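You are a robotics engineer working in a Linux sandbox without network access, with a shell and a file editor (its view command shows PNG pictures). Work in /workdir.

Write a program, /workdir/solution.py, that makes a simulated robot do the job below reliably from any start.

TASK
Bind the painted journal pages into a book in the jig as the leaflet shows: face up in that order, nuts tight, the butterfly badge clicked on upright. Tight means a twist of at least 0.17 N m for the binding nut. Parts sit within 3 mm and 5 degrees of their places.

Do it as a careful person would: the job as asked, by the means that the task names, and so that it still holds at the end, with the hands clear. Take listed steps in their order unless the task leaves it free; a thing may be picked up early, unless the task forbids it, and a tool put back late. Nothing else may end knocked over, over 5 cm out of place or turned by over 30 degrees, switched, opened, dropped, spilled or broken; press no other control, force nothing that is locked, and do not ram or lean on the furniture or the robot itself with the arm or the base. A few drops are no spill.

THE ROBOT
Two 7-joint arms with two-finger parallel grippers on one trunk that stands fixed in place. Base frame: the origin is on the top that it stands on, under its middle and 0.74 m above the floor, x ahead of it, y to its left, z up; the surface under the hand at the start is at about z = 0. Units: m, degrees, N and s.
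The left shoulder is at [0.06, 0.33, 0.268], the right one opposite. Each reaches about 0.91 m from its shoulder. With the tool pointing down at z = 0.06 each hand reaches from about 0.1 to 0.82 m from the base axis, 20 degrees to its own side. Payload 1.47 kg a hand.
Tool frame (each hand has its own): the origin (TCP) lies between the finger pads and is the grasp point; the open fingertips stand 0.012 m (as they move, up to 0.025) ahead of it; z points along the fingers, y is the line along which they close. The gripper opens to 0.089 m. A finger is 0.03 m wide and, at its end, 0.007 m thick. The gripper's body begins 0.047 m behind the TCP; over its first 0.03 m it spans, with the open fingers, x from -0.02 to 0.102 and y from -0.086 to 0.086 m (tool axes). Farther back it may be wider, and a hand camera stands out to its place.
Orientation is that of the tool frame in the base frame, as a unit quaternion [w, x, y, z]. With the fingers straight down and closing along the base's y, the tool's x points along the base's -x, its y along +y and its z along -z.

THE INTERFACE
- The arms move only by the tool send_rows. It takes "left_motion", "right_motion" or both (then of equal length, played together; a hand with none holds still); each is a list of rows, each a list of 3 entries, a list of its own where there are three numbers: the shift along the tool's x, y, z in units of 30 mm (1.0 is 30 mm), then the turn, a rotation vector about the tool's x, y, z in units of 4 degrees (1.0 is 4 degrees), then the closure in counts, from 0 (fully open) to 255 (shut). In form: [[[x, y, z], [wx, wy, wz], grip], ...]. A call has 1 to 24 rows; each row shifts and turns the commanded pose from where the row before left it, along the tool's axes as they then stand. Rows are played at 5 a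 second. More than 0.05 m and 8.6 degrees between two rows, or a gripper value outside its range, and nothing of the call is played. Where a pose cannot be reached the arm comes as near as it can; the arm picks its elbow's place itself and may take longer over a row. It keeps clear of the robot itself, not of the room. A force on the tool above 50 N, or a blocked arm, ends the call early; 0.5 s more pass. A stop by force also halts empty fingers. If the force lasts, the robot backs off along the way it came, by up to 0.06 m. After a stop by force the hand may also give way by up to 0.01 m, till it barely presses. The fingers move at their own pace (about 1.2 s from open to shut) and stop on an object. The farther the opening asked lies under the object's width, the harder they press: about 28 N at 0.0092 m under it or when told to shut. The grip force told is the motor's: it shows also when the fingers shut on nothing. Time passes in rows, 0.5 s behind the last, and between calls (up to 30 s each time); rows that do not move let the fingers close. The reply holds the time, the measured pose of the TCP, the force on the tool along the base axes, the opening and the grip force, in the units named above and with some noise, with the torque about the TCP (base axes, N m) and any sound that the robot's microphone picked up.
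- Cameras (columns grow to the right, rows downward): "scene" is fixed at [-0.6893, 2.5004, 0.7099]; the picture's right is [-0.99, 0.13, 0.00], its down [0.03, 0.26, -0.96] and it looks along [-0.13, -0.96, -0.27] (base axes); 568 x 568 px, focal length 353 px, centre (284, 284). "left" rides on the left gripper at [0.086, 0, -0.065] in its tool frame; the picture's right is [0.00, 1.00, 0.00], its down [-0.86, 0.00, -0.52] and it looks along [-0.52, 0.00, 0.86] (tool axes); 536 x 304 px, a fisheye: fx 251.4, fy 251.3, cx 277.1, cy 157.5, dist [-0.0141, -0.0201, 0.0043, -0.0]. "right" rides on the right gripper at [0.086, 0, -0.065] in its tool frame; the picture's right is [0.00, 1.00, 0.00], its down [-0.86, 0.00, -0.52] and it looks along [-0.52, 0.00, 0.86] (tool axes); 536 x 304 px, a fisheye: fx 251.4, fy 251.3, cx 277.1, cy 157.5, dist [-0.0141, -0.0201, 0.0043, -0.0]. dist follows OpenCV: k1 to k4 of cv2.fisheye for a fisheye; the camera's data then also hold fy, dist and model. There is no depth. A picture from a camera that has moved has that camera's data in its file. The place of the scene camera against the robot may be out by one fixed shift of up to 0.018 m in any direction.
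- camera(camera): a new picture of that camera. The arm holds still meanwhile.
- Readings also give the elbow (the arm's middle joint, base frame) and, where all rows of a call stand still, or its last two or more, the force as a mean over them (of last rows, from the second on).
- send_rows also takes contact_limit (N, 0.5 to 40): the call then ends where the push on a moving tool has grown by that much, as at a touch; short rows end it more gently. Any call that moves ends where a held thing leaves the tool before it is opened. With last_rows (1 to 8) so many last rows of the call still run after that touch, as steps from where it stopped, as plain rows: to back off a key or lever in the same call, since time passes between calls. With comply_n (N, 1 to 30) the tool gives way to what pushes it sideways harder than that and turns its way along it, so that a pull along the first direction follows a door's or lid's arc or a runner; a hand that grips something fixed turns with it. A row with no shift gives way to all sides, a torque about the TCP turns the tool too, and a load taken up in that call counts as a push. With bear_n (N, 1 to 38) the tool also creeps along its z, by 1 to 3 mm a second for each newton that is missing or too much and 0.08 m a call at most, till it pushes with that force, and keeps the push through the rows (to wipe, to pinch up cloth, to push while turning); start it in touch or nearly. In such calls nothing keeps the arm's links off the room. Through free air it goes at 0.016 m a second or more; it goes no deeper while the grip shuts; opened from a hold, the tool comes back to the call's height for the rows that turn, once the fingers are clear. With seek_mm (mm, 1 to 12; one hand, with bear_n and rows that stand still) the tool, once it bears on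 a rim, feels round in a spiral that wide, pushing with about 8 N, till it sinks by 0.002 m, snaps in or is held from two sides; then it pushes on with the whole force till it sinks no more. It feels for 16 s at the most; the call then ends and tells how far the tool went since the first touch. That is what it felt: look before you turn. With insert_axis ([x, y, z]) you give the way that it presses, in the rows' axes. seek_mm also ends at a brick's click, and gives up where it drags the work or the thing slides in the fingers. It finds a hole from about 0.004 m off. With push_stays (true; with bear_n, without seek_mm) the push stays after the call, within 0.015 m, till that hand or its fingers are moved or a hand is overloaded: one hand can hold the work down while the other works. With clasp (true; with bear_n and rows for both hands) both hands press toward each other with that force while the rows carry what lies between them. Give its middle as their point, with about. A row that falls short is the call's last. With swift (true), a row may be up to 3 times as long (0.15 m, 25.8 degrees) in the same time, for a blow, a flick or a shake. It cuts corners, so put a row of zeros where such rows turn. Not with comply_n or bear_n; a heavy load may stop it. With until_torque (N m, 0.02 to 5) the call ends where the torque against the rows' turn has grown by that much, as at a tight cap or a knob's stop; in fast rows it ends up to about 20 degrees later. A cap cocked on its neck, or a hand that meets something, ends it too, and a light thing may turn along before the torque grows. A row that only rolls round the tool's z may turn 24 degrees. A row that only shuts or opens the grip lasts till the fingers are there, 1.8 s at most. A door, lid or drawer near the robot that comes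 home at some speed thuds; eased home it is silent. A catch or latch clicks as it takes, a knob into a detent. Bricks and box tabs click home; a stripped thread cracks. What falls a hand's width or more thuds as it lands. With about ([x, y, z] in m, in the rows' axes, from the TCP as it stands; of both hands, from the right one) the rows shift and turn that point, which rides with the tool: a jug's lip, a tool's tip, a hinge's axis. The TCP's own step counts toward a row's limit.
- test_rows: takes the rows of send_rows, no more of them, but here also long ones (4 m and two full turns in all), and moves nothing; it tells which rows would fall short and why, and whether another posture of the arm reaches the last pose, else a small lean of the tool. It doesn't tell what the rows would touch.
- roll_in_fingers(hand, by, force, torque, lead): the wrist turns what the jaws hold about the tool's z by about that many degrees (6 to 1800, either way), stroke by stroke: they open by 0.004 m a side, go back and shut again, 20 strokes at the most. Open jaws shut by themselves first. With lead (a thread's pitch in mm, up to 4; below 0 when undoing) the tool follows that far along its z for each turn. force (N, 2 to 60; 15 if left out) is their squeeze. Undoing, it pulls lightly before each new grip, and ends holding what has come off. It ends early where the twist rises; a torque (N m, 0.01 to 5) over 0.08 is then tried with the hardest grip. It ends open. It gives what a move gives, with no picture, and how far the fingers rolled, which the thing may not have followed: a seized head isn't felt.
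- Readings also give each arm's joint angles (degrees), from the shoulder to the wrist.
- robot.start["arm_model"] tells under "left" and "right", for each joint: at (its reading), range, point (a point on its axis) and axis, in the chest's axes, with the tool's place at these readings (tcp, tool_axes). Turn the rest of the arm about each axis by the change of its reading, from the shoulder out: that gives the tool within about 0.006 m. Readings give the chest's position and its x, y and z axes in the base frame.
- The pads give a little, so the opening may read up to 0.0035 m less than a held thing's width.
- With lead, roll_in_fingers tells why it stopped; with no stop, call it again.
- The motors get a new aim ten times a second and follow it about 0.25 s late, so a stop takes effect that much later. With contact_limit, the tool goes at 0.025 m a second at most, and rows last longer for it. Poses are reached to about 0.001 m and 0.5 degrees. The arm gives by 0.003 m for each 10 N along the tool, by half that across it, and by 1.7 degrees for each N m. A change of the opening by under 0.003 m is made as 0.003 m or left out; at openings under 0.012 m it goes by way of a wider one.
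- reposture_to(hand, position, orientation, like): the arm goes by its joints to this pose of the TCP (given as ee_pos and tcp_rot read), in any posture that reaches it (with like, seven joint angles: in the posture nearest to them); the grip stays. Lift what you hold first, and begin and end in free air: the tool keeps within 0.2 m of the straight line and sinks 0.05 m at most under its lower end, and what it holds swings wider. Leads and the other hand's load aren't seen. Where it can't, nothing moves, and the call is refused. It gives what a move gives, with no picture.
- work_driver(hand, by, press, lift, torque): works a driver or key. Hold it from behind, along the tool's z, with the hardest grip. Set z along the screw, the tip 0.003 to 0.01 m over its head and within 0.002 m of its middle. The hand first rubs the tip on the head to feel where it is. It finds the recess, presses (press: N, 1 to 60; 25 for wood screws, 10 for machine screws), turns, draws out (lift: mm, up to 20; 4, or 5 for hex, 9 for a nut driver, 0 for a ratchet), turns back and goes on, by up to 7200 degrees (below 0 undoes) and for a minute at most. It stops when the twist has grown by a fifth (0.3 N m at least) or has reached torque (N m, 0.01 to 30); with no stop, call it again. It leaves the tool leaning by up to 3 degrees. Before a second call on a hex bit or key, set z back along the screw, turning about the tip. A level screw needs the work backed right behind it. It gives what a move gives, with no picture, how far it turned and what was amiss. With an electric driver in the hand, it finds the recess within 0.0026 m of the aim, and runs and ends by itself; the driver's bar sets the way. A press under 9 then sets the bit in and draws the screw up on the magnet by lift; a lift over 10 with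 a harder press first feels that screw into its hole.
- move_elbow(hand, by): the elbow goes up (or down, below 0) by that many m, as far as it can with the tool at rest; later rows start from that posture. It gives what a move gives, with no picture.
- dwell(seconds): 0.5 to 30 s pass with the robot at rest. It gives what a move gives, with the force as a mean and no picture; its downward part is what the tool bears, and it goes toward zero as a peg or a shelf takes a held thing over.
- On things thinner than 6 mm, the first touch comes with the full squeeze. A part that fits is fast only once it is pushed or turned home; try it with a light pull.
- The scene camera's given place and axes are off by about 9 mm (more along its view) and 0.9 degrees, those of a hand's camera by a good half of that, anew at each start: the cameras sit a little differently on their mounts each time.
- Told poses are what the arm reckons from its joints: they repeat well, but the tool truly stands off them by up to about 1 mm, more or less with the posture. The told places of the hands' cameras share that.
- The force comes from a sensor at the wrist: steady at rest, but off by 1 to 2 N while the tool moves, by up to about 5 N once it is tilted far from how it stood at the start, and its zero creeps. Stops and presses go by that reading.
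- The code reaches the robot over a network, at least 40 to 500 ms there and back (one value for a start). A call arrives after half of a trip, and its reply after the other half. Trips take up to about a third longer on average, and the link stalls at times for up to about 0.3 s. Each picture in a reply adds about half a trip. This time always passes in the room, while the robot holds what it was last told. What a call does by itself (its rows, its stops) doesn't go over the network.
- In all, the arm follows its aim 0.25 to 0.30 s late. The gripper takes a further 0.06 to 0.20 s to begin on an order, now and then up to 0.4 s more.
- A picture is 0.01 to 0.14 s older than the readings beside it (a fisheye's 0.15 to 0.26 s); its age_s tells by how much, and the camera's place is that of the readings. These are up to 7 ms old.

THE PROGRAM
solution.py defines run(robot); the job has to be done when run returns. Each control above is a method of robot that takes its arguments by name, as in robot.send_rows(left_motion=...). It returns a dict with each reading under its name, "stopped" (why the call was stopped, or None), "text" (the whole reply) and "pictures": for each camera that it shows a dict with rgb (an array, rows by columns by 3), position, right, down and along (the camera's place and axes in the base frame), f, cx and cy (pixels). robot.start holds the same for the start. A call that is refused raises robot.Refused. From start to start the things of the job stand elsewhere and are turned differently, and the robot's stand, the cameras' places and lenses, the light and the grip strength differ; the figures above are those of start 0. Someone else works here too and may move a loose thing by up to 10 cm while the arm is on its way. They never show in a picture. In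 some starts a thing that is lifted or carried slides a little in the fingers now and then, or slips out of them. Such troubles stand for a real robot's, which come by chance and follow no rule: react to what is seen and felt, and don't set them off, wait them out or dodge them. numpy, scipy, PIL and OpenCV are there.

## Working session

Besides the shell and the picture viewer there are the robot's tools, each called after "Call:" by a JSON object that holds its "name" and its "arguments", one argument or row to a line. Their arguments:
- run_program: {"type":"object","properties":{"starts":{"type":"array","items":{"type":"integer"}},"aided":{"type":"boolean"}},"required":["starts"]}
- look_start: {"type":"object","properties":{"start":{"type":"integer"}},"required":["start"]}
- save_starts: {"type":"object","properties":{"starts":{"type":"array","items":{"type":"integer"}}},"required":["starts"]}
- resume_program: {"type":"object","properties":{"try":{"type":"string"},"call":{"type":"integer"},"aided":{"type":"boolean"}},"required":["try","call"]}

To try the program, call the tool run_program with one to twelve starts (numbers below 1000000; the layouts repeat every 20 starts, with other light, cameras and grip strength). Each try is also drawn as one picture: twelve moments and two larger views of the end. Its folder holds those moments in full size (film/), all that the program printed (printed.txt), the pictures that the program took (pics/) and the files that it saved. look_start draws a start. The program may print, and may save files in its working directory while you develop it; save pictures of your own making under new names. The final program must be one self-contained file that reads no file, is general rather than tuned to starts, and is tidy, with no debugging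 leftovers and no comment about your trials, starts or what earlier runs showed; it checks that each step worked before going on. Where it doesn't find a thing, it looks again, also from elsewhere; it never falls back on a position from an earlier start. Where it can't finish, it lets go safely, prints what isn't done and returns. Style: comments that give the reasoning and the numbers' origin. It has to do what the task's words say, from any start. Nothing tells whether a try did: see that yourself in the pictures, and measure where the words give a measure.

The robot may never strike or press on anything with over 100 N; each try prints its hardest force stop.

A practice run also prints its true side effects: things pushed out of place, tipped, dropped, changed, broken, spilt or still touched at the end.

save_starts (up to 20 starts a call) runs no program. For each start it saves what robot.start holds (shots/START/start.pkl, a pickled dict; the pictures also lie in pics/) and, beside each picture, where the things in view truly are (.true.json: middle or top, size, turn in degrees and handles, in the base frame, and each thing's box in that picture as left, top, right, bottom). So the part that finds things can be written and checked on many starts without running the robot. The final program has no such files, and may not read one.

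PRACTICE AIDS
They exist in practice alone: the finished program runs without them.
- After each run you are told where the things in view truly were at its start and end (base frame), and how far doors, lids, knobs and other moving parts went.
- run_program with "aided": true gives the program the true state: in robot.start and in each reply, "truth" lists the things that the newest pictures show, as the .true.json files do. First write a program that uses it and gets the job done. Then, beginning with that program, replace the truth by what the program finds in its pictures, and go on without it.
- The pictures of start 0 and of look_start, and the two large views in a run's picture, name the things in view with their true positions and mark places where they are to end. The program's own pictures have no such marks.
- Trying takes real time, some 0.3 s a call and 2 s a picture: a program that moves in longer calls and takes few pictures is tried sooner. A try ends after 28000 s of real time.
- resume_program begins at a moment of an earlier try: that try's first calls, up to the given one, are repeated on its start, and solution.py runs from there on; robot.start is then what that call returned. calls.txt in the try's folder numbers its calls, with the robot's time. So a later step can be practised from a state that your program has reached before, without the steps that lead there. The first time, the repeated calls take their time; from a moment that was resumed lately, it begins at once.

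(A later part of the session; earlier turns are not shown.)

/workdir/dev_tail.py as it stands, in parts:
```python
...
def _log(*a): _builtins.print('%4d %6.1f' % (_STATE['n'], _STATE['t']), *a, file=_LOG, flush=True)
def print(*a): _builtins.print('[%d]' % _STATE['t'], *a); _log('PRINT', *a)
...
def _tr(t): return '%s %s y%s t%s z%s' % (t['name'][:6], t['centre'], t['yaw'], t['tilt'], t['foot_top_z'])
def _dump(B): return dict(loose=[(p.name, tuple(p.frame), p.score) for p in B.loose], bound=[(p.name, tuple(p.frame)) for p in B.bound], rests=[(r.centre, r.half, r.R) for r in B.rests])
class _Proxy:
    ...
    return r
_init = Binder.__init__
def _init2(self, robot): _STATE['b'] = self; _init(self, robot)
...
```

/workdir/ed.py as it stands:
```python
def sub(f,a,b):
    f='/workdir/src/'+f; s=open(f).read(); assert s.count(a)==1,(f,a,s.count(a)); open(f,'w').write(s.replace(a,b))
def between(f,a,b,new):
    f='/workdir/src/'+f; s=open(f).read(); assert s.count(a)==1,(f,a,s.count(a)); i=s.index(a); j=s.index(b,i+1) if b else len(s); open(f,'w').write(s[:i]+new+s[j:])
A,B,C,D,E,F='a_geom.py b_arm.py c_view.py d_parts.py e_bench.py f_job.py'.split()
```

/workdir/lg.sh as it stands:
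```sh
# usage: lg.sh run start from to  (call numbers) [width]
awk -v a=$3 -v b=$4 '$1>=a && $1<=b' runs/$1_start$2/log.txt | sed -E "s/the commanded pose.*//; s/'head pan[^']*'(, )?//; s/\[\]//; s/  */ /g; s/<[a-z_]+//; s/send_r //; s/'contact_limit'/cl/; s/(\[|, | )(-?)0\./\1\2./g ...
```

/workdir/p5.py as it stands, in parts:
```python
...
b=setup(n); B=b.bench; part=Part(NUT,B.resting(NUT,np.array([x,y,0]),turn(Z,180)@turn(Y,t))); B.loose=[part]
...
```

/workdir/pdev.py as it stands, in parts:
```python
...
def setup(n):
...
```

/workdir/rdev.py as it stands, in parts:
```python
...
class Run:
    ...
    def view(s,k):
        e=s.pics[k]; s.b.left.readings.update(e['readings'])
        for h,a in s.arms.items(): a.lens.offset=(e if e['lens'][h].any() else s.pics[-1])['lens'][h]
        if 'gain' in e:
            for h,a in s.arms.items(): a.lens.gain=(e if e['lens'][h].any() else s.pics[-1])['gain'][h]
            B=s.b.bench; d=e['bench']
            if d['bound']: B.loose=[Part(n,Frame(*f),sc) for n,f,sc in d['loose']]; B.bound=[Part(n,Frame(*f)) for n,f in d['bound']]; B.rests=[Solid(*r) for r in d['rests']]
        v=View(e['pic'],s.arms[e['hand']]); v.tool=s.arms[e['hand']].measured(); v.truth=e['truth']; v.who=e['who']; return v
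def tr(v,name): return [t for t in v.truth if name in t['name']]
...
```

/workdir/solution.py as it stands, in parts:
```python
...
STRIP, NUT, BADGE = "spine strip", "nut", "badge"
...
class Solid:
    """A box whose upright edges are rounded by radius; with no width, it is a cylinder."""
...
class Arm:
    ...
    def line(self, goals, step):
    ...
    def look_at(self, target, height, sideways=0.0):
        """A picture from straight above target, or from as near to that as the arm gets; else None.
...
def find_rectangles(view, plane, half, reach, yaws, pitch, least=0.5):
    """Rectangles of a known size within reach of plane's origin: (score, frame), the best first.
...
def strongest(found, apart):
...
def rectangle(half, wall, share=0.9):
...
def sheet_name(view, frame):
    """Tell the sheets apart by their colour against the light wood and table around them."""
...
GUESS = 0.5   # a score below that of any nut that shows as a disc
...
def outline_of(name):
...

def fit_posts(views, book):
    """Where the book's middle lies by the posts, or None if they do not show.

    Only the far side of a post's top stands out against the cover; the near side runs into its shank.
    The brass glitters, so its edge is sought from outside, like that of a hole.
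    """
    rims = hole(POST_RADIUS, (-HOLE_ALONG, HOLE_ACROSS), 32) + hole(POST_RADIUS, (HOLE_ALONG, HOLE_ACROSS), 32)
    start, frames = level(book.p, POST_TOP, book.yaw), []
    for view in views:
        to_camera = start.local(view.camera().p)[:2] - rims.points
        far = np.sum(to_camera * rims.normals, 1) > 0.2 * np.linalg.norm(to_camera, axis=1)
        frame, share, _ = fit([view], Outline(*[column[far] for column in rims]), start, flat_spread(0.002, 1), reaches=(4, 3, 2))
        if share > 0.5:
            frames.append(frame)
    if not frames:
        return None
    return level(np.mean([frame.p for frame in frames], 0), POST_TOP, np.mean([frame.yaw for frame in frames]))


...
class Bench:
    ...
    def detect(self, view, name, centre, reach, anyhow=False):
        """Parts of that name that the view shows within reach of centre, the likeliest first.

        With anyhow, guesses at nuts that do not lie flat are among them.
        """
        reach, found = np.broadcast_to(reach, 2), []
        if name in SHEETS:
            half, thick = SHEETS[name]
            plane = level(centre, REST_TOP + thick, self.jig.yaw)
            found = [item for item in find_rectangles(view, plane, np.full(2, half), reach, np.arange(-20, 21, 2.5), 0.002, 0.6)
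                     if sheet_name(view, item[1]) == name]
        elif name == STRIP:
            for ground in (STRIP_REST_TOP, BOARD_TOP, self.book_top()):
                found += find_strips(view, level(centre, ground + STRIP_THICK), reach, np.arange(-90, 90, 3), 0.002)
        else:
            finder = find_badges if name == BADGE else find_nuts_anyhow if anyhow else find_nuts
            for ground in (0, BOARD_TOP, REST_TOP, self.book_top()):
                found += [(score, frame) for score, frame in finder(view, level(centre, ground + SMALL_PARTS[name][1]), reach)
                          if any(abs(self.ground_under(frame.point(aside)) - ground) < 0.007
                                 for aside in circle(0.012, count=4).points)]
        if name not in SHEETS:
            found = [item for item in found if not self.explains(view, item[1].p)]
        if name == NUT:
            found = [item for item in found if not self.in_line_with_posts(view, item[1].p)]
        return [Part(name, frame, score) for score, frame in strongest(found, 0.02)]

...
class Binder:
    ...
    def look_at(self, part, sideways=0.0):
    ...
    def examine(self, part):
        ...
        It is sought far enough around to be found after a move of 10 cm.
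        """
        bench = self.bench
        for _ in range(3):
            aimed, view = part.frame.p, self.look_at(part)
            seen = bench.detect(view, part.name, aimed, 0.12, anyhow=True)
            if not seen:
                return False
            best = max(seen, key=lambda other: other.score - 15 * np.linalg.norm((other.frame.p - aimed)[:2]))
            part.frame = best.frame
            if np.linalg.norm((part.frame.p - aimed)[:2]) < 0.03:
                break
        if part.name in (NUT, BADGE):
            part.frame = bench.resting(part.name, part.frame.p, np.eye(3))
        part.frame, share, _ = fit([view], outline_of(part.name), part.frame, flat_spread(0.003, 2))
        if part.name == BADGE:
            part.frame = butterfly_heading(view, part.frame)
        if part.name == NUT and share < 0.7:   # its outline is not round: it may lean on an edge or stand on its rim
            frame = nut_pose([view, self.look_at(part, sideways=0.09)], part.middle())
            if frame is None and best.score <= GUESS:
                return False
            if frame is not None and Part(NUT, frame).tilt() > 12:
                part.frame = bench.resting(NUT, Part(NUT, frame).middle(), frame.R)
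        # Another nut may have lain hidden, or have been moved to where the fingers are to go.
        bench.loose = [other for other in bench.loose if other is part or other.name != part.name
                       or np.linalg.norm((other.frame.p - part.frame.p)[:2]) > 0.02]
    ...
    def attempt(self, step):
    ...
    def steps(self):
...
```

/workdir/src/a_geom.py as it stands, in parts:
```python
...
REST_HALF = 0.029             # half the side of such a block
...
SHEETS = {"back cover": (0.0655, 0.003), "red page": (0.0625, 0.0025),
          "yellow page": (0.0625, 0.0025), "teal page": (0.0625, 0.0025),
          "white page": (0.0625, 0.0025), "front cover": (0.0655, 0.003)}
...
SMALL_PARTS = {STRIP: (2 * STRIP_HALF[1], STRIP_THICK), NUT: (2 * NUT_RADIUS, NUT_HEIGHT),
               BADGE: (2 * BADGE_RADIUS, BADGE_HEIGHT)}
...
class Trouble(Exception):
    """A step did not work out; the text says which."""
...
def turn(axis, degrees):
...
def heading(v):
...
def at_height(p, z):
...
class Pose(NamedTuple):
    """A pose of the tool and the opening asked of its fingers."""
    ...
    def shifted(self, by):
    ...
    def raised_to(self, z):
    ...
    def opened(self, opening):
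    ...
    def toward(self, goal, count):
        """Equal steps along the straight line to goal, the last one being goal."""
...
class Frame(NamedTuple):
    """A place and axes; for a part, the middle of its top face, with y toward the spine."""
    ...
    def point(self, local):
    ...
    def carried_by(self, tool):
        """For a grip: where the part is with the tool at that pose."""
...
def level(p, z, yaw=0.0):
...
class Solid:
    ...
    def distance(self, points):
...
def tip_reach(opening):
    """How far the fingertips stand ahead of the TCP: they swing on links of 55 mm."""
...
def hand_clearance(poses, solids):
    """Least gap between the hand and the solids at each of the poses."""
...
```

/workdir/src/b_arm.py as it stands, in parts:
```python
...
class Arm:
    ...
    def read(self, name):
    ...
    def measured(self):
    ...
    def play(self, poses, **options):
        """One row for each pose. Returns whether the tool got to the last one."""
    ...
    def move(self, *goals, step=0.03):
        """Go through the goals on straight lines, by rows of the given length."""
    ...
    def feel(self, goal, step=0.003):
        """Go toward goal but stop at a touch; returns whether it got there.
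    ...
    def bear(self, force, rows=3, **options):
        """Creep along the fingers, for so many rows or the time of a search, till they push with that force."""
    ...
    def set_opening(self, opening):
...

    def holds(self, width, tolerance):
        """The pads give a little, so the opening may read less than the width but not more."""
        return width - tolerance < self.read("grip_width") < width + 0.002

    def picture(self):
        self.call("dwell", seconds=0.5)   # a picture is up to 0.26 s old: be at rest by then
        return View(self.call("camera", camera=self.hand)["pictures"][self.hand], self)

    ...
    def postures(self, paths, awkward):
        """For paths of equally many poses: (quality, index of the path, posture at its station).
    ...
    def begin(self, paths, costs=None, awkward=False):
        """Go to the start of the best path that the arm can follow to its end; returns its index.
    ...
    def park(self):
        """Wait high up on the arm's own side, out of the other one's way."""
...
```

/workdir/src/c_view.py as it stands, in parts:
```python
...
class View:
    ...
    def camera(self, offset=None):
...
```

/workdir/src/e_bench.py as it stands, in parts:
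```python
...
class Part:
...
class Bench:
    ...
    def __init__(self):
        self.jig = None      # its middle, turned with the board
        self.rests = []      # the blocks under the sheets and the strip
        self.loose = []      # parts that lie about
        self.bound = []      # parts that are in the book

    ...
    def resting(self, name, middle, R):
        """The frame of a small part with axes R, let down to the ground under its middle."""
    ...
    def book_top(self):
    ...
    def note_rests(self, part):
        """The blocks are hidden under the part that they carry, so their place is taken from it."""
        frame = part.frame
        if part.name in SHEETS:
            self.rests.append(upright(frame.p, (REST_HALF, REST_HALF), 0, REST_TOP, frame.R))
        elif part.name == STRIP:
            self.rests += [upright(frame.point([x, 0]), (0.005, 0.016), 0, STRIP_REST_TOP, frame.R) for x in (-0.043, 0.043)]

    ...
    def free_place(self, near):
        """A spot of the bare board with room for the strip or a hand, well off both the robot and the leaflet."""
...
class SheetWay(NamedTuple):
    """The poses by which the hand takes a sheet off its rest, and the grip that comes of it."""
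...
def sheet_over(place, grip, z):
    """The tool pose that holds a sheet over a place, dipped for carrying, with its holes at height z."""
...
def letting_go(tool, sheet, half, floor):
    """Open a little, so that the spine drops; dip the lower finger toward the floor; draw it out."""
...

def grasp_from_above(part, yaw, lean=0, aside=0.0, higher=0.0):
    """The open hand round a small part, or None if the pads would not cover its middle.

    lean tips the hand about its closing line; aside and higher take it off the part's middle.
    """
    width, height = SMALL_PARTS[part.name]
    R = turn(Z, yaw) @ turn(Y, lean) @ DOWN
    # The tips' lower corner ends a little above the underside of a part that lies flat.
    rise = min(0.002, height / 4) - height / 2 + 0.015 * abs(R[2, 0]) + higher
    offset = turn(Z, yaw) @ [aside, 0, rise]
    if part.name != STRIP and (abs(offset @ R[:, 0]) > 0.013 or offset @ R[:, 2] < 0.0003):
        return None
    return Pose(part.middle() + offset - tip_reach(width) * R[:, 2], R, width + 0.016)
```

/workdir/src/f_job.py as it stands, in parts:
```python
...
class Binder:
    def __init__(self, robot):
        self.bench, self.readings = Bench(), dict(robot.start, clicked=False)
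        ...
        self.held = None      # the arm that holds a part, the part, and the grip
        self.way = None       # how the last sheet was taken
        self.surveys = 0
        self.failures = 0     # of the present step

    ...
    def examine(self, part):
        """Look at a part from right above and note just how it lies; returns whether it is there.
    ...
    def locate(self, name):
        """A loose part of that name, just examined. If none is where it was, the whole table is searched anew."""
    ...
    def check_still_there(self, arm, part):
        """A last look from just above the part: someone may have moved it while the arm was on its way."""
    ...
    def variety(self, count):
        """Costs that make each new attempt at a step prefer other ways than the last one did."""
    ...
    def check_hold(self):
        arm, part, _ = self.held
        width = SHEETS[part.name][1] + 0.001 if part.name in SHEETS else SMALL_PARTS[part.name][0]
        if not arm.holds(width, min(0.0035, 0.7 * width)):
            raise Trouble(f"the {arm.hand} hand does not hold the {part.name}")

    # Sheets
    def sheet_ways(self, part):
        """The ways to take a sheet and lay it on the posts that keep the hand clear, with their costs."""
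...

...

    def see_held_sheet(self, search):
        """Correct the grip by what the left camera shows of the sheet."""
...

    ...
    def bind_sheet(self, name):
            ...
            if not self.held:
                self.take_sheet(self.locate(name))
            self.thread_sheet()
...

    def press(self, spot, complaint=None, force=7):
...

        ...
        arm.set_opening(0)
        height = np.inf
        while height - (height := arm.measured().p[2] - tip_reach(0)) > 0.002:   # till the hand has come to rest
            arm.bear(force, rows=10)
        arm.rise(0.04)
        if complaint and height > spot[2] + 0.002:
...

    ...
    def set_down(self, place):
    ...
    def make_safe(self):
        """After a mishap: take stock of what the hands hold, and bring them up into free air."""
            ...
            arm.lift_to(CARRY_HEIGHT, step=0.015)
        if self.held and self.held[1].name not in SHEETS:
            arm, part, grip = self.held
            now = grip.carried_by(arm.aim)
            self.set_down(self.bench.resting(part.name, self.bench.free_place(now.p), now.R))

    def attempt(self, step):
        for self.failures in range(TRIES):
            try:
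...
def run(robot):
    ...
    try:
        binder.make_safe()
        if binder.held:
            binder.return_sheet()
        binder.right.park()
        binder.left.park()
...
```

```bash
cd /workdir; cat > e1.py <<'E'
from ed import *
sub(F,'''        height = np.inf
        while height - (height := arm.measured().p[2] - tip_reach(0)) > 0.002:   # till the hand has come to rest
            arm.bear(force, rows=10)
''','''        for _ in range(5):   # till the hand has come to rest
            before = arm.measured().p[2]
            arm.bear(force, rows=10)
            if before - arm.measured().p[2] < 0.001:
                break
        height = arm.measured().p[2] - tip_reach(0)
''')
E
python3 e1.py; for f in runs/*/log.txt; do grep -H -B2 "left the tool" $f | grep -v PRINT | sed -E 's/the commanded pose.*//; s/runs.//; s/.log.txt//' | cut -c1-190; done 2>/dev/null | tail -60
```

```text
023_start0- 343  457.5 carry<fetch send_r r {'contact_limit': 5} [0.2739, 0.1879, 0.0359] w 0.0406 F [0.1, 0.0, -0.7]  
023_start0- 344  458.9 carry<fetch send_r r  [0.2739, 0.188, 0.0359] w 0.0238 F [0.1, 0.1, -0.2]  
023_start0: 345  460.5 carry<fetch send_r r  [0.2736, 0.1882, 0.1046] w 0.0 F [-0.1, -0.4, -0.3]  ['stopped in row 5 (right hand): the held thing left the tool; 
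026_start1- 333  634.1 carry<bring_into_the_open send_r l  [0.1696, 0.392, 0.0314] w 0.0237 F [-0.1, -0.3, 0.0]  
026_start1- 334  635.7 carry<bring_into_the_open send_r l  [0.1698, 0.3917, 0.1054] w 0.0237 F [0.1, 0.0, -0.3]  
026_start1: 335  639.1 carry<bring_into_the_open send_r l  [0.3845, 0.1286, 0.1049] w 0.0 F [-0.1, -0.5, -0.3]  ['stopped in row 15 (left hand): the held thing left the tool; 
026_start2- 407  747.3 carry<fetch send_r r  [0.4263, -0.0197, 0.0356] w 0.0236 F [-0.3, -0.2, -0.2]  
026_start2- 408  749.0 carry<fetch send_r r  [0.4257, -0.0202, 0.1053] w 0.0236 F [-0.2, 0.1, -1.1]  
026_start2: 409  751.2 carry<fetch send_r r  [0.255, 0.0305, 0.1047] w 0.0 F [0.2, -0.3, -0.5]  ['stopped in row 8 (right hand): the held thing left the tool; 
028_start8- 145  209.6 take_sheet<bind_sheet send_r r  [0.4062, 0.2576, 0.0761] w 0.0285 F [1.0, 0.4, 0.2]  
028_start8- 146  212.1 take_sheet<bind_sheet send_r r  [0.4065, 0.2574, 0.0758] w 0.0025 F [1.1, 0.7, 0.9]  
028_start8: 147  213.4 take_sheet<bind_sheet send_r r  [0.4064, 0.2569, 0.1353] w 0.0 F [1.1, 0.0, 0.1]  ['stopped in row 3 (right hand): the held thing left the tool; 
--
028_start8- 620 1017.2 carry<fetch send_r l  [0.3343, 0.2295, 0.0359] w 0.0236 F [-0.3, -0.9, -0.2]  
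028_start8- 621 1018.8 carry<fetch send_r l  [0.3344, 0.2288, 0.1005] w 0.0236 F [0.1, -1.2, -0.6]  
028_start8: 622 1020.0 carry<fetch send_r l  [0.3036, 0.159, 0.1] w 0.0 F [0.5, -1.1, 0.2]  ['stopped in row 4 (left hand): the held thing left the tool; 
028_start9- 152  213.3 take_sheet<bind_sheet send_r r  [0.3558, 0.2063, 0.0753] w 0.0024 F [0.6, 0.3, 0.8]  ['head pan, tilt: [-9.5, 66.9]']
028_start9- 153  214.5 take_sheet<bind_sheet send_r r  [0.3558, 0.2058, 0.1349] w 0.0024 F [0.3, -0.1, 0.5]  ['head pan, tilt: [-9.5, 66.9]']
028_start9: 154  216.4 thread_sheet<bind_sheet send_r r  [0.3181, 0.043, 0.1335] w 0.0 F [0.3, 0.0, 1.2]  ['head pan, tilt: [-9.5, 66.9]', 'stopped in row 6 (right hand): the held thing left
029_start103- 428  652.9 carry<fetch send_r l  [0.2648, 0.3093, 0.0359] w 0.0241 F [0.2, 0.0, 0.6]  
029_start103- 429  654.8 carry<fetch send_r l  [0.2652, 0.3091, 0.0998] w 0.0241 F [0.3, 0.0, -0.2]  
029_start103: 430  657.8 carry<fetch send_r l  [0.3175, 0.1474, 0.1001] w 0.0 F [0.5, 0.2, 0.4]  ['stopped in row 12 (left hand): the held thing left the tool; 
029_start114- 289  463.6 take_sheet<bind_sheet send_r r  [0.387, -0.4664, 0.0702] w 0.0248 F [-0.6, 0.1, 0.8]  
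029_start114- 290  465.5 take_sheet<bind_sheet send_r r  [0.3873, -0.4656, 0.0702] w 0.0029 F [-0.3, -0.4, 0.8]  
029_start114: 291  467.3 take_sheet<bind_sheet send_r r  [0.3869, -0.466, 0.13] w 0.0 F [-0.2, 0.1, 0.8]  ['stopped in row 4 (right hand): the held thing left the tool; 
--
029_start114- 463  901.3 carry<bring_into_the_open send_r r  [0.1558, 0.1829, 0.0399] w 0.0241 F [-0.8, -0.2, 1.0]  
029_start114- 464  903.1 carry<bring_into_the_open send_r r  [0.1564, 0.183, 0.1] w 0.0241 F [-0.6, -0.5, 0.4]  
029_start114: 465  903.9 carry<bring_into_the_open send_r r  [0.161, 0.1802, 0.1] w 0.0 F [-0.9, -0.7, 0.7]  ['stopped in row 1 (right hand): the held thing left the tool; 
029_start2- 203  289.1 take_sheet<bind_sheet send_r r  [0.2787, 0.2569, 0.0684] w 0.0248 F [0.2, -1.2, 0.5]  
029_start2- 204  290.6 take_sheet<bind_sheet send_r r  [0.2786, 0.257, 0.0684] w 0.0024 F [0.5, -1.1, 0.6]  
029_start2: 205  292.0 take_sheet<bind_sheet send_r r  [0.2795, 0.2563, 0.1287] w 0.0 F [0.2, -1.4, 0.5]  ['stopped in row 3 (right hand): the held thing left the tool; 
--
029_start2- 524  867.5 carry<fetch send_r r {'contact_limit': 5} [0.2666, 0.1295, 0.0359] w 0.0396 F [-0.1, 0.1, -0.6]  
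029_start2- 525  869.0 carry<fetch send_r r  [0.2672, 0.1304, 0.036] w 0.0232 F [0.1, -0.2, -0.4]  
029_start2: 526  870.7 carry<fetch send_r r  [0.2667, 0.1292, 0.0988] w 0.0 F [0.2, -0.3, -1.0]  ['stopped in row 5 (right hand): the held thing left the tool; 
```

```bash
cd /workdir; cp -r src src_bak_ctx6
cat pdev.py; cat ed.py; grep -h "fit examine" runs/029*/log.txt | grep -E "page|red pa|yellow|teal|white|front" | sed -E 's/.*sh([0-9.]+) \| TRUE (.{5}).*/\2 \1/' | sort | awk '{a[$1]=a[$1]" "$NF} END{for(k in a) print k,a[k]}'
```

```text
import pickle,glob,sys,types,json,time
exec(''.join(open(f).read() for f in sorted(glob.glob('/workdir/src/*.py'))))
np.set_printoptions(precision=3,suppress=True,linewidth=190)
class Fake:
    class Refused(Exception): pass
    def __init__(s,n): s.start=pickle.load(open(f'/workdir/shots/{n}/start.pkl','rb'))
    def reposture_to(s,hand,position,orientation,like): return {hand+'_ee_pos':position,hand+'_tcp_rot':orientation,hand+'_joint angles':like,'stopped':None}
    def test_rows(s,**k): return {"text":""}
    def send_rows(s,**k): return {"stopped":None}
def setup(n):
    b=Binder(Fake(n)); T={}
    for c in ['scene','left','right']:
        for t in json.load(open(f'/workdir/shots/{n}/pics/000_{c}.true.json'))['things']: T[(t['name'],tuple(t['centre']))]=t
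    T=list(T.values()); J=np.array([t for t in T if t['name']=='binding board'][0]['centre'])-[.045,0,0]
    B=b.bench; B.jig=level(J,REST_TOP); B.bound=[Part('back cover',level(J,.032))]; b.book={a:level(J,POST_TOP) for a in (b.left,b.right)}
    for t in T:
        nm=[k for k in list(SHEETS)[1:]+[STRIP,NUT,BADGE] if k.split()[0] in t['name']]
        if nm:
            nm=nm[0]; z=REST_TOP+SHEETS[nm][1] if nm in SHEETS else .024 if nm==STRIP else (.011 if t['foot_top_z'][0]<.005 else .02)
            p=Part(nm,level(t['centre'],z,t['yaw']+90)); B.loose.append(p); B.note_rests(p)
    b.left.park(); b.right.park()
    return b
def sub(f,a,b):
    f='/workdir/src/'+f; s=open(f).read(); assert s.count(a)==1,(f,a,s.count(a)); open(f,'w').write(s.replace(a,b))
def between(f,a,b,new):
    f='/workdir/src/'+f; s=open(f).read(); assert s.count(a)==1,(f,a,s.count(a)); i=s.index(a); j=s.index(b,i+1) if b else len(s); open(f,'w').write(s[:i]+new+s[j:])
A,B,C,D,E,F='a_geom.py b_arm.py c_view.py d_parts.py e_bench.py f_job.py'.split()
yello  0.76 0.89 0.91 0.92 0.92 0.93 0.94 0.94 0.94 0.95 0.96
front  0.78 0.80 0.80 0.84 0.85 0.86 0.86 0.86 0.88 0.89 0.89 0.90
red  0.77 0.81 0.82 0.83 0.84 0.84 0.85 0.85 0.85 0.87 0.93 0.93
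white  0.67 0.95 0.96 0.99 0.99 0.99 0.99 0.99 0.99 0.99 0.99
teal  0.72 0.74 0.75 0.77 0.78 0.79 0.80 0.80 0.81 0.85 0.90 0.93
```

```bash
cd /workdir; cat runs/02[89]*/log.txt | grep -E "take_sheet|thread_sheet" | grep -oE " r .* w 0\.00[0-9]+" | awk '{print $NF}' | sort | uniq -c | tr '\n' ' '
cat > e1.py <<'E'
from ed import *
between(E,'class SheetWay','def sheet_over','''class SheetWay(NamedTuple):
    """The poses by which the hand takes a sheet up, and the grip that comes of it."""
    above: Pose
    before: Pose
    under: Pose
    arc: list
    lifted: Pose
    grip: Frame

    def poses(self):
        return [self.above, self.before, *self.before.toward(self.under, 3), *self.arc]


# A sheet must not be squeezed edge to edge, and its rest is too low for a level hand. So one finger
# goes under an edge from above and tips the sheet up on its rest, until the jaws can shut on its
# faces. Each entry holds: dip of the hand going in, dip when shutting, tip of the sheet (degrees),
# the opening, and how far the finger goes under the edge. Steeper ones need less room behind the
# edge; the shallow ones, for a fallen sheet, need less room under it but give a poorer hold.
SCOOPS = [(35, 22, 16, 0.025, 0.016), (41, 23, 16, 0.026, 0.015), (47, 25, 17, 0.028, 0.014), (51, 28, 18, 0.028, 0.013)]
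SHALLOW_SCOOPS = [(37, 26, 20, 0.022, 0.010), (50, 28, 20, 0.026, 0.009), (37, 26, 20, 0.020, 0.006)]
CARRY_DIP = 10   # a sheet is carried spine down by this much, which keeps the knuckle off the board


def sheet_way(part, quarter, scoop, along, yaw, side):
    """quarter: turns from the fore edge to the edge that is taken; along: where on that edge;
    yaw: turn of the hand in the sheet's plane; side: of its camera."""
    (half, thick), round_to_edge = SHEETS[part.name], turn(Z, 90 * quarter)
    sheet, (opening, depth) = Frame(part.frame.p, part.frame.R @ round_to_edge), scoop[3:]
    # The angles count from the sheet's own plane, and a fallen sheet may be tipped either way already.
    steep, dip, tip = np.array(scoop[:3]) + max(np.degrees(np.arcsin(sheet.R[2, 1])), 2 - scoop[2])
    opening = max(opening, (depth * np.sin(np.radians(steep)) + 0.0075) / np.cos(np.radians(steep)))   # to clear its top
    axes, ahead = turn(Z, yaw) @ np.array([-side * X, side * Z, Y]).T, tip_reach(opening) - depth

    def finger_under(edge, dip):
        R = sheet.R @ turn(X, -dip)
        return Pose(edge + R @ [0, -ahead, opening / 2], R @ axes, opening)

    edge, lever = sheet.point([along, -half, -thick]), half + REST_HALF
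    under = finger_under(edge - 0.002 * Z, steep)
    before = under.shifted(-0.035 * under.R[:, 2])
    # The sheet creeps 3 mm away as it tips, so the finger goes after it.
    arc = [finger_under(edge + sheet.R @ (lever * (Y - turn(X, -tip * s) @ Y) + 0.003 * s * Y), steep + (dip - steep) * s)
           for s in (1 / 3, 2 / 3, 1)]
    grip = Frame(np.array([-along, ahead + half, thick / 2]) @ axes, axes.T @ round_to_edge.T)
    return SheetWay(before.shifted(0.05 * Z), before, under, arc, arc[-1].shifted(0.06 * Z).opened(0), grip)


''')
E
python3 e1.py
```

```text
    127 0.0022     175 0.0023     431 0.0024      78 0.0025      45 0.0026      40 0.0027      24 0.0028      87 0.0029      31 0.003 
```

```bash
cd /workdir; cat > e1.py <<'E'
from ed import *
between(F,'    def sheet_ways(self, part)','    def see_held_sheet','''    def sheet_ways(self, arm, part, to_book):
        """The ways to take a sheet that keep the hand clear: (cost, way, way back to its rest, path).

        To go on the posts it has to be held well and by its fore edge; to go back on its rest, any edge will do.
        """
        book, solids, home = self.book[arm], self.bench.solids(without=part), self.bench.homes[part.name]
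        quarters, scoops = ((0,), SCOOPS) if to_book else (range(4), SCOOPS + SHALLOW_SCOOPS)
        ways = []
        for quarter, (rank, scoop), along, yaw, side in product(quarters, enumerate(scoops), (0, -0.025, 0.025, -0.047, 0.047),
                                                                (0, -15, 15, -30, 30), (1, -1)):
            way, back = (sheet_way(sheet, quarter, scoop, along, yaw, side) for sheet in (part, home))
            gap = hand_clearance(way.poses(), solids).min()
            if gap < 0.001:
                continue
            if to_book:
                low = sheet_over(book, way.grip, 0.048)
                release = letting_go(low, way.grip.carried_by(low), SHEETS[part.name][0], self.bench.book_top())
                near, ending = [low, *release], [self.waiting_pose(way.grip), low, release[-1]]
            else:
                near, ending = back.poses(), [back.lifted, back.arc[-1], back.under, back.above]
            gap = min(gap, hand_clearance(near, solids).min())
            if gap > 0.001:
                cost = 0.12 * rank + 5 * abs(along) + abs(yaw) / 60 - 60 * min(gap, 0.004)
                ways.append((quarter, cost, way, back, [way.above, way.under, way.arc[-1], way.lifted, *ending]))
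        ways.sort(key=lambda item: item[1])
        return [item[1:] for quarter in quarters for item in [item for item in ways if item[0] == quarter][:60]]

    def waiting_pose(self, grip):
        """Where a sheet waits for the left camera: above all parts, and clear of the posts' view."""
        book = self.book[self.right]
        return sheet_over(book, grip, 0.11).shifted(book.R @ [0.03, -0.05, 0])

    def take_sheet(self, arm, part, to_book):
        """Lift a sheet by its faces; returns whether the arm has a way to."""
        arm.other.park()
        ways = self.sheet_ways(arm, part, to_book)
        index = arm.begin([item[3] for item in ways], [item[0] for item in ways] + self.variety(len(ways)))
        if index is None:
            return False
        _, way, self.way_back, _ = ways[index]
        self.check_still_there(arm, part)
        arm.move(way.above, way.before)
        if not arm.feel(way.under, step=0.005) and np.linalg.norm(arm.aim.p - way.under.p) > 0.003:
            arm.move(way.before)
            raise Trouble(f"the finger met something on its way under the {part.name}")
        arm.play(way.arc)   # in three quick rows: tipped slowly, the sheet hops forward on its rest
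        arm.set_opening(0)
        if not arm.holds(*grip_width(part.name)):
            self.withdraw(arm, way)
            raise Trouble(f"the jaws did not shut on the {part.name} alone")
        self.held, self.bound_for_book = (arm, part, way.grip), to_book
        arm.move(way.lifted, step=0.02)
        return True

    def withdraw(self, arm, way):
        arm.set_opening(way.under.opening)
        arm.move(*way.poses()[::-1], step=0.007)

    def return_sheet(self):
        """Lay the held sheet on its rest, by the reverse of the way that it would be taken from there."""
        (arm, part, _), way = self.held, self.way_back
        height = max(arm.aim.p[2], way.lifted.p[2])
        arm.move(arm.aim.raised_to(height), way.lifted.raised_to(height))
        arm.move(way.arc[-1].opened(0), step=0.01)
        self.held, part.frame = None, self.bench.homes[part.name].frame
        self.withdraw(arm, way)

    def fetch_sheet(self, name):
        part = self.locate(name)
        if self.take_sheet(self.right, part, to_book=True):
            return
        if not any(self.take_sheet(arm, part, to_book=False) for arm in (self.left, self.right)):
            raise Trouble(f"there is no way to get a finger under the {name}")
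        self.return_sheet()
        if not (self.examine(part) and self.take_sheet(self.right, part, to_book=True)):
            raise Trouble(f"the {name} did not come to lie on its rest")

''')
sub(F,'self.take_sheet(self.locate(name))','self.fetch_sheet(name)')
sub(F,'''        self.way = None       # how the last sheet was taken
''','''        self.way_back = None  # by which a held sheet goes back on its rest
        self.bound_for_book = False   # whether it is held so that it can go on the posts
''')
sub(F,'''        width = SHEETS[part.name][1] + 0.001 if part.name in SHEETS else SMALL_PARTS[part.name][0]
        if not arm.holds(width, min(0.0035, 0.7 * width)):''','''        if not arm.holds(*grip_width(part.name)):''')
sub(E,'''def grasp_from_above''','''def grip_width(name):
    """The least and most that the opening reads on a part: the pads give a little, and two sheets make 5 mm."""
    if name in SHEETS:
        return SHEETS[name][1] - 0.0015, SHEETS[name][1] + 0.0015
    return SMALL_PARTS[name][0] - 0.0035, SMALL_PARTS[name][0] + 0.002


def grasp_from_above''')
between(B,'    def holds','    def picture','''    def holds(self, least, most):
        return least < self.read("grip_width") < most

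''')
sub(F,'''        if self.held and self.held[1].name not in SHEETS:
            arm, part, grip = self.held
            now = grip.carried_by(arm.aim)
            self.set_down(self.bench.resting(part.name, self.bench.free_place(now.p), now.R))
''','''        if self.held and self.held[1].name not in SHEETS:
            arm, part, grip = self.held
            now = grip.carried_by(arm.aim)
            self.set_down(self.bench.resting(part.name, self.bench.free_place(now.p), now.R))
        elif self.held and not self.bound_for_book:
            self.return_sheet()
''')
sub(F,'''        binder.make_safe()
        if binder.held:
            binder.return_sheet()
''','''        binder.bound_for_book = False
        binder.make_safe()
''')
sub(E,'''        self.loose = []      # parts''','''        self.homes = {}      # each sheet as it lay on its rest at first
        self.loose = []      # parts''')
sub(E,'''        if part.name in SHEETS:
            self.rests.append''','''        if part.name in SHEETS:
            self.homes[part.name] = Part(part.name, frame)
            self.rests.append''')
E
python3 e1.py
cat > p9.py <<'E'
from pdev import *
from scipy.optimize import linprog
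def tops(B,part,P):
    h=np.zeros(len(P))
    for s in B.solids(without=part)[1:]:
        if abs(s.R[2,2])<.99 : continue
        ins=s.distance(np.column_stack([P[:,:2],np.full(len(P),s.centre[2])]))<=0
        h=np.where(ins,np.maximum(h,s.centre[2]+s.half[2]),h)
    return h
def drop(B,part,xy,yaw):
    half,th=SHEETS[part.name]; g=np.array(list(product(np.linspace(-half,half,41),repeat=2)))
    F=level(xy,0,yaw); h=tops(B,part,F.point(g))
    r=linprog([1e-5,1e-5,1],A_ub=-np.column_stack([g,np.ones(len(g))]),b_ub=-h,bounds=[(None,None)]*3).x
    n=np.array([-r[0],-r[1],1]); n/=np.linalg.norm(n); ax=np.cross(Z,n); a=np.degrees(np.arcsin(np.linalg.norm(ax)))
    R=F.R@(turn(ax/np.linalg.norm(ax),a) if a>.01 else np.eye(3))
    return Frame(at_height(xy,r[2]+th),R)
def solve(b,part):
    for arm,tb in ((b.right,True),(b.left,False),(b.right,False)):
        W=b.sheet_ways(arm,part,tb); r=arm.postures([w[3] for w in W],False)
        if r:
            c=max(r,key=lambda c:c[0]-W[c[1]][0]); w=W[c[1]][1]
            return '%s%s cost%.2f q%.2f hdg%.0f'%(arm.hand[0],'B' if tb else 'R',W[c[1]][0],c[0],heading(w.under.R[:,2]))
    return '---'
if __name__=='__main__':
  n=int(sys.argv[1]); b=setup(n); B=b.bench; J=B.jig.p; rng=np.random.default_rng(n); print('J',J)
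  for name in list(SHEETS)[1:]:
    part=[p for p in B.loose if p.name==name][0]; home=part.frame; end=J+[.03,-.05,0]
    for f in (.15,.3,.45,.6,.75,.9):
        xy=home.p+(end-home.p)*f+rng.normal(0,.008,3); part.frame=drop(B,part,xy,home.yaw+rng.normal(0,5))
        t=time.time(); print(name[:6],f,(part.frame.p-J*[1,1,0]),'n',part.frame.R[:2,2].round(2),solve(b,part),'%.0fs'%(time.time()-t),flush=True)
    B.loose.remove(part); B.bound.append(Part(name,level(J,B.book_top()+SHEETS[name][1])))
E
(python3 p9.py 0 > o0.txt 2>&1 & python3 p9.py 3 > o1.txt 2>&1; wait); paste <(cut -c1-85 o0.txt) <(cut -c11-85 o1.txt) | sed 's/  */ /g; s/0\./\./g'
```

```text
J [ .286 -.07 .029]	.08 .029]
red pa .15 [-.023 -.293 .028] n [-.02 .26] rB cost-.01 q.52 hdg95 2s	5 [-.007 -.313 .033] n [-.02 -. ] rB cost-.11 q.39 hdg90 2s
red pa .3 [-.018 -.247 .029] n [-.01 .04] rB cost-.08 q.33 hdg99 1s	 [-.018 -.251 .022] n [-.01 .17] rB cost.22 q.49 hdg93 1s
red pa .45 [-.01 -.217 .03 ] n [-. .07] rB cost-.11 q.25 hdg94 2s	5 [-.012 -.18 .026] n [-. -.22] lR cost1.11 q.34 hdg-146 4s
red pa .6 [-.014 -.166 .026] n [. .] rR cost.50 q.97 hdg90 8s	 [ .003 -.169 .026] n [. .] rR cost.50 q.92 hdg92 8s
red pa .75 [ .01 -.124 .032] n [-. -.11] rR cost.61 q.96 hdg98 8s	5 [ .018 -.123 .033] n [ .01 -.11] rR cost.64 q.91 hdg93 9s
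red pa .9 [ .023 -.068 .038] n [. .] rB cost-.12 q.80 hdg96 2s	 [ .024 -.066 .038] n [. .] rB cost-.12 q.74 hdg91 2s
yellow .15 [.116 .278 .033] n [. .03] lR cost1.26 q.60 hdg33 4s	5 [.108 .282 .033] n [. .02] --- 8s
yellow .3 [.091 .221 .034] n [. .] rB cost.65 q.66 hdg109 1s	 [.093 .228 .034] n [. .] rB cost.19 q.44 hdg86 1s
yellow .45 [.08 .166 .034] n [. .] rB cost.65 q.47 hdg129 1s	5 [.088 .166 .034] n [. .] rB cost.28 q.74 hdg90 1s
yellow .6 [.062 .103 .05 ] n [-.02 .25] rB cost-.12 q.75 hdg94 2s	 [.045 .112 .048] n [-.27 .28] rB cost.02 q.60 hdg68 1s
yellow .75 [.043 .058 .06 ] n [.38 .01] rB cost-.07 q.72 hdg106 2s	5 [.055 .052 .053] n [ .52 -.04] rB cost-.11 q.70 hdg101 1s
yellow .9 [ .041 -.014 .038] n [. .] rB cost.07 q.51 hdg97 1s	 [ .04 -.012 .05 ] n [ . -.2] --- 10s
teal p .15 [-.009 .288 .028] n [ .04 -.15] lR cost.76 q.94 hdg-170 4s	5 [-.022 .286 .027] n [ .01 -.22] lR cost.65 q.95 hdg-175 5s
teal p .3 [-.014 .225 .02 ] n [ .03 -.11] --- 7s	 [-.009 .224 .011] n [. .] --- 7s
teal p .45 [-.001 .167 .023] n [-.18 . ] --- 7s	5 [-.003 .142 .031] n [-.11 .19] lR cost1.27 q.93 hdg133 4s
teal p .6 [.001 .095 .051] n [-.16 .41] rB cost-.05 q.65 hdg82 2s	 [-.008 .104 .041] n [-.04 .42] rB cost-.18 q.69 hdg96 1s
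teal p .75 [.017 .044 .061] n [ . -.29] --- 12s	5 [-.002 .039 .059] n [ . -.27] lR cost1.00 q.92 hdg-143 6s
teal p .9 [ .029 -.029 .04 ] n [. .] rB cost.00 q.79 hdg95 2s	 [ .006 -.015 .04 ] n [. .] --- 6s
white .15 [.117 .141 .03 ] n [-.01 -.12] lR cost.04 q.86 hdg-102 5s	5 [.122 .136 .028] n [-.02 -.23] lR cost.04 q.86 hdg-101 5s
white .3 [.09 .118 .047] n [-.02 .25] rB cost-.16 q.75 hdg95 2s	 [.106 .111 .037] n [.09 .02] rB cost-.03 q.60 hdg80 1s
white .45 [.083 .071 .043] n [ .43 -.08] rB cost.78 q.68 hdg122 1s	5 [.095 .083 .038] n [.39 . ] rB cost.36 q.47 hdg94 1s
white .6 [.057 .047 .052] n [ .46 -.08] rB cost.35 q.62 hdg124 1s	 [.07 .037 .045] n [ .46 -.06] rB cost.08 q.60 hdg99 1s
white .75 [.047 .021 .055] n [ .28 -.15] rB cost.38 q.65 hdg87 1s	5 [ .064 -.004 .048] n [ .34 -.09] lR cost.08 q.75 hdg-110 6s
white .9 [ .036 -.033 .042] n [. .] rB cost-.06 q.79 hdg90 2s	 [ .041 -.022 .042] n [. .] rB cost.12 q.44 hdg76 1s
front .15 [ .11 -.297 .03 ] n [-.01 .23] rB cost.23 q.67 hdg103 2s	5 [ .109 -.283 .026] n [-.02 .21] rB cost.05 q.65 hdg94 1s
front .3 [ .099 -.242 .029] n [.12 .14] rB cost-.06 q.51 hdg92 2s	 [ .093 -.247 .022] n [-.02 .15] rB cost.13 q.63 hdg97 1s
front .45 [ .088 -.217 .021] n [.14 .01] rR cost.79 q.97 hdg102 8s	5 [ .075 -.206 .022] n [ .08 -.07] --- 7s
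front .6 [ .049 -.161 .025] n [.19 .01] rB cost.17 q.13 hdg101 1s	 [ .069 -.144 .022] n [.15 .03] lR cost.76 q.04 hdg-13 4s
front .75 [ .053 -.12 .036] n [ .18 -.18] lR cost.04 q.48 hdg-97 4s	5 [ .037 -.124 .036] n [ . -.15] lR cost1.00 q.40 hdg-30 5s
front .9 [ .051 -.073 .041] n [ .06 -.39] lR cost-.07 q.86 hdg-81 5s	 [ .021 -.069 .042] n [ . -.4] lR cost-.07 q.78 hdg-95 6s
```

```bash
cd /workdir; cat > e1.py <<'E'
from ed import *
sub(D,'''def fit_posts(views''','''def find_sheets_anyhow(view, name, centre, reach):
    """Guesses at a fallen sheet, which may be turned and tilted; on a coarse grid it still passes for a square."""
    found = [item for z in (0.012, 0.024, 0.036, 0.048) for item in find_rectangles(
        view, level(centre, z), np.full(2, SHEETS[name][0]), reach, np.arange(-45, 45, 4), 0.004)]
    return [(GUESS * score, frame) for score, frame in strongest(found, 0.012)[:40] if sheet_name(view, frame) == name]


def sheet_pose(views, name, near):
    """The frame of a sheet that lies anyhow, face up, by its edges in two views; None if they do not show."""
    half, thick = SHEETS[name]
    camera, found = views[0].camera().p, []
    tilts = [np.eye(3)] + [turn(turn(Z, way) @ X, tilt) for tilt in (7, 14, 21, 28) for way in range(0, 360, 30)]
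    for z, tilt in product(np.arange(0.012, 0.066, 0.006), tilts):
        middle = camera + (near.p - camera) * (camera[2] - z) / (camera[2] - near.p[2])
        plane = Frame(middle, tilt @ turn(Z, near.yaw))
        found += find_rectangles(views[0], plane, np.full(2, half), np.full(2, 0.016), (-6, -3, 0, 3, 6), 0.002, 0.4)[:1]
    if not found:
        return None
    spread = np.array([0.005, 0.005, 0.005, 0.1, 0.1, 0.05])
    fits = [fit(views, rectangle(np.full(2, half), thick), frame, spread, reaches=(5, 3, 2, 1.5))
            for _, frame in sorted(found, key=lambda item: -item[0])[:12]]
    square = max(fits, key=lambda result: result[1])[0]
    # The holes tell which of the four edges is the spine.
    fits = [fit(views, outline_of(name), Frame(square.p, square.R @ turn(Z, 90 * k)), spread, reaches=(2, 1.5)) for k in range(4)]
    frame, share, _ = max(fits, key=lambda result: result[1])
    return frame if share > 0.5 else None


def fit_posts(views''')
sub(E,'''                     if sheet_name(view, item[1]) == name]
''','''                     if sheet_name(view, item[1]) == name]
            if anyhow and not found:
                found = find_sheets_anyhow(view, name, centre, reach)
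''')
sub(E,'With anyhow, guesses at nuts that do not lie flat are among them.','With anyhow, guesses at nuts and sheets that do not lie flat are among them.')
sub(F,'''            best = max(seen, key=lambda other: other.score - 15 * np.linalg.norm((other.frame.p - aimed)[:2]))
''','''            # Of two nuts, the nearer one is meant.
            best = max(seen, key=lambda other: other.score - 15 * (part.name == NUT) * np.linalg.norm((other.frame.p - aimed)[:2]))
''')
sub(F,'''        if part.name == NUT and share < 0.7:''','''        if part.name in SHEETS and (share < 0.6 or np.linalg.norm(part.frame.p - bench.homes[part.name].frame.p) > 0.005):
            frame = sheet_pose([view, self.look_at(part, sideways=0.09)], part.name, best.frame)   # it is off its rest
            if frame is None:
                return False
            part.frame = frame
        if part.name == NUT and share < 0.7:''')
E
python3 e1.py
cat > dev_drop.py <<'E'


# ---- forced drops, to practise the recovery
import os as _os, re as _re
_START = int(_re.findall(r'start(\d+)', _os.getcwd())[-1]) if 'start' in _os.getcwd() else int(1000 * _time.time()) % 1000
_RNG = np.random.default_rng(_START); _DROPPED = set()
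_thread = Binder.thread_sheet
def _thread2(self):
    arm, part, grip = self.held
    if part.name not in _DROPPED:
        _DROPPED.add(part.name)
        poses = arm.line([self.waiting_pose(grip)], 0.03); k = max(1, int(round(_RNG.uniform(.1, 1) * len(poses))))
        # the jaws open a little while the hand goes on and dips, so that the sheet slides off the lower finger
        arm.play(poses[:k]); a = arm.aim
        back = -0.045 * (a.R[:, 2] * [1, 1, 0])
        arm.play([a.opened(0.010), a.opened(0.010), a.opened(0.010).shifted(back)]); arm.set_opening(0)
        self.held = arm, part, Frame(grip.p - back @ arm.aim.R, grip.R)
        raise Trouble('forced drop at %d/%d' % (k, len(poses)))
    _thread(self)
Binder.thread_sheet = _thread2
TRIES = 4
def _run(robot):
    b = Binder(robot)
    for text, step in list(b.steps())[:6]:
        ok = b.attempt(step); print('done' if ok else 'FAILED', text)
        if not ok: break
E
cat > build.sh <<'E'
cd /workdir; if [ "$1" = dev ]; then cat src/*.py dev_tail.py $2 > solution.py; else cat src/*.py > solution.py; fi; python3 -m py_compile solution.py && wc -l solution.py
E
python3 - <<'E'
s=open('/workdir/dev_tail.py').read()
s=s.replace("_init = Binder.__init__","""_sp = sheet_pose
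def sheet_pose(views, name, near):
    global fit
    keep, fit = fit, _fit
    try: F = _sp(views, name, near)
    finally: fit = keep
    t = [t for t in _STATE['truth'] if name.split()[0] in t['name']]
    _log('    pose', name, F and '%s y%.1f tilt%.1f' % (F.point([0, 0, -.00125]), F.yaw, np.degrees(np.arccos(min(1, F.R[2, 2])))), '| TRUE', *map(_tr, t))
    return F
_init = Binder.__init__""")
s=s.replace("rests=[(r.centre","homes={k: tuple(p.frame) for k, p in B.homes.items()}, rests=[(r.centre")
open('/workdir/dev_tail.py','w').write(s)
s=open('/workdir/rdev.py').read()
s=s.replace("B.rests=[Solid(*r) for r in d['rests']]","B.rests=[Solid(*r) for r in d['rests']]; B.homes={k:Part(k,Frame(*f)) for k,f in d.get('homes',{}).items()}")
open('/workdir/rdev.py','w').write(s)
E
cat > t1.py <<'E'
from rdev import *
R=Run(28,9)
for k,e in enumerate(R.pics):
    if 'examine' in e['who'] and k>20 and k<34:
        v=R.view(k); print(k,[ (t['centre'],t['yaw'],t['tilt']) for t in tr(v,'yellow')]); t=time.time()
        f=find_sheets_anyhow(v,'yellow page',v.camera().p,np.full(2,.12)); print([(s,fr.p,fr.yaw) for s,fr in f][:2],time.time()-t)
        if f: t=time.time(); F=sheet_pose([v],'yellow page',f[0][1]); print(F and (F.p,F.yaw,F.R[:,2]),time.time()-t)
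E
python3 t1.py | head -12; sh build.sh dev dev_drop.py; grep -n "getcwd\|cwd" runs/029_start2/* 2>/dev/null | head -2; ls runs/029_start2
```

```text
24 [([0.359, 0.265, 0.03], -93.0, 0)]
[(np.float32(0.4262925), array([0.3599, 0.2627, 0.024 ]), np.float64(-5.0)), (np.float32(0.40874073), array([0.3603, 0.2667, 0.036 ]), np.float64(-5.0))] 0.2971689701080322
(array([0.3588, 0.2648, 0.0313]), np.float64(-2.963206536312489), array([-0.0032,  0.002 ,  1.    ])) 3.890864133834839
26 [([0.336, 0.162, 0.033], -93.0, 0)]
[(np.float32(0.3843539), array([0.3364, 0.1638, 0.024 ]), np.float64(-5.0)), (np.float32(0.34520742), array([0.357 , 0.1601, 0.036 ]), np.float64(-1.0))] 0.34427714347839355
(array([0.3353, 0.1618, 0.0338]), np.float64(-3.202727718331143), array([-0.0137, -0.0016,  0.9999])) 3.917395830154419
27 [([0.336, 0.162, 0.033], -93.0, 0)]
[(np.float32(0.42937887), array([0.3369, 0.1622, 0.024 ]), np.float64(-1.0)), (np.float32(0.42715743), array([0.3366, 0.1625, 0.036 ]), np.float64(-5.0))] 0.2771167755126953
(array([0.3354, 0.1618, 0.0341]), np.float64(-3.2113220401230205), array([-0.0123, -0.0001,  0.9999])) 3.806708574295044
28 [([0.336, 0.162, 0.033], -93.0, 0)]
[(np.float32(0.42901352), array([0.337 , 0.1618, 0.024 ]), np.float64(-1.0)), (np.float32(0.42822257), array([0.3367, 0.1621, 0.036 ]), np.float64(-5.0))] 0.33477210998535156
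(array([0.3355, 0.1619, 0.034 ]), np.float64(-3.197426308582609), array([-0.009 ,  0.0039,  1.    ])) 3.8435583114624023
2035 solution.py
calls.txt
data.pkl
film
film.png
log.txt
pics
printed.txt
solution.py
```

```bash
cd /workdir; python3 - <<'E'
s=open('/workdir/dev_drop.py').read()
a=s.index('import os as'); b=s.index('_DROPPED = set()')
s=s[:a]+s[b:]
s=s.replace("    b = Binder(robot)\n","    global _RNG\n    _RNG = np.random.default_rng(int(np.asarray(robot.start['pictures']['left']['rgb']).sum()))\n    b = Binder(robot)\n")
open('/workdir/dev_drop.py','w').write(s)
E
sh build.sh dev dev_drop.py
```

```text
2035 solution.py
```

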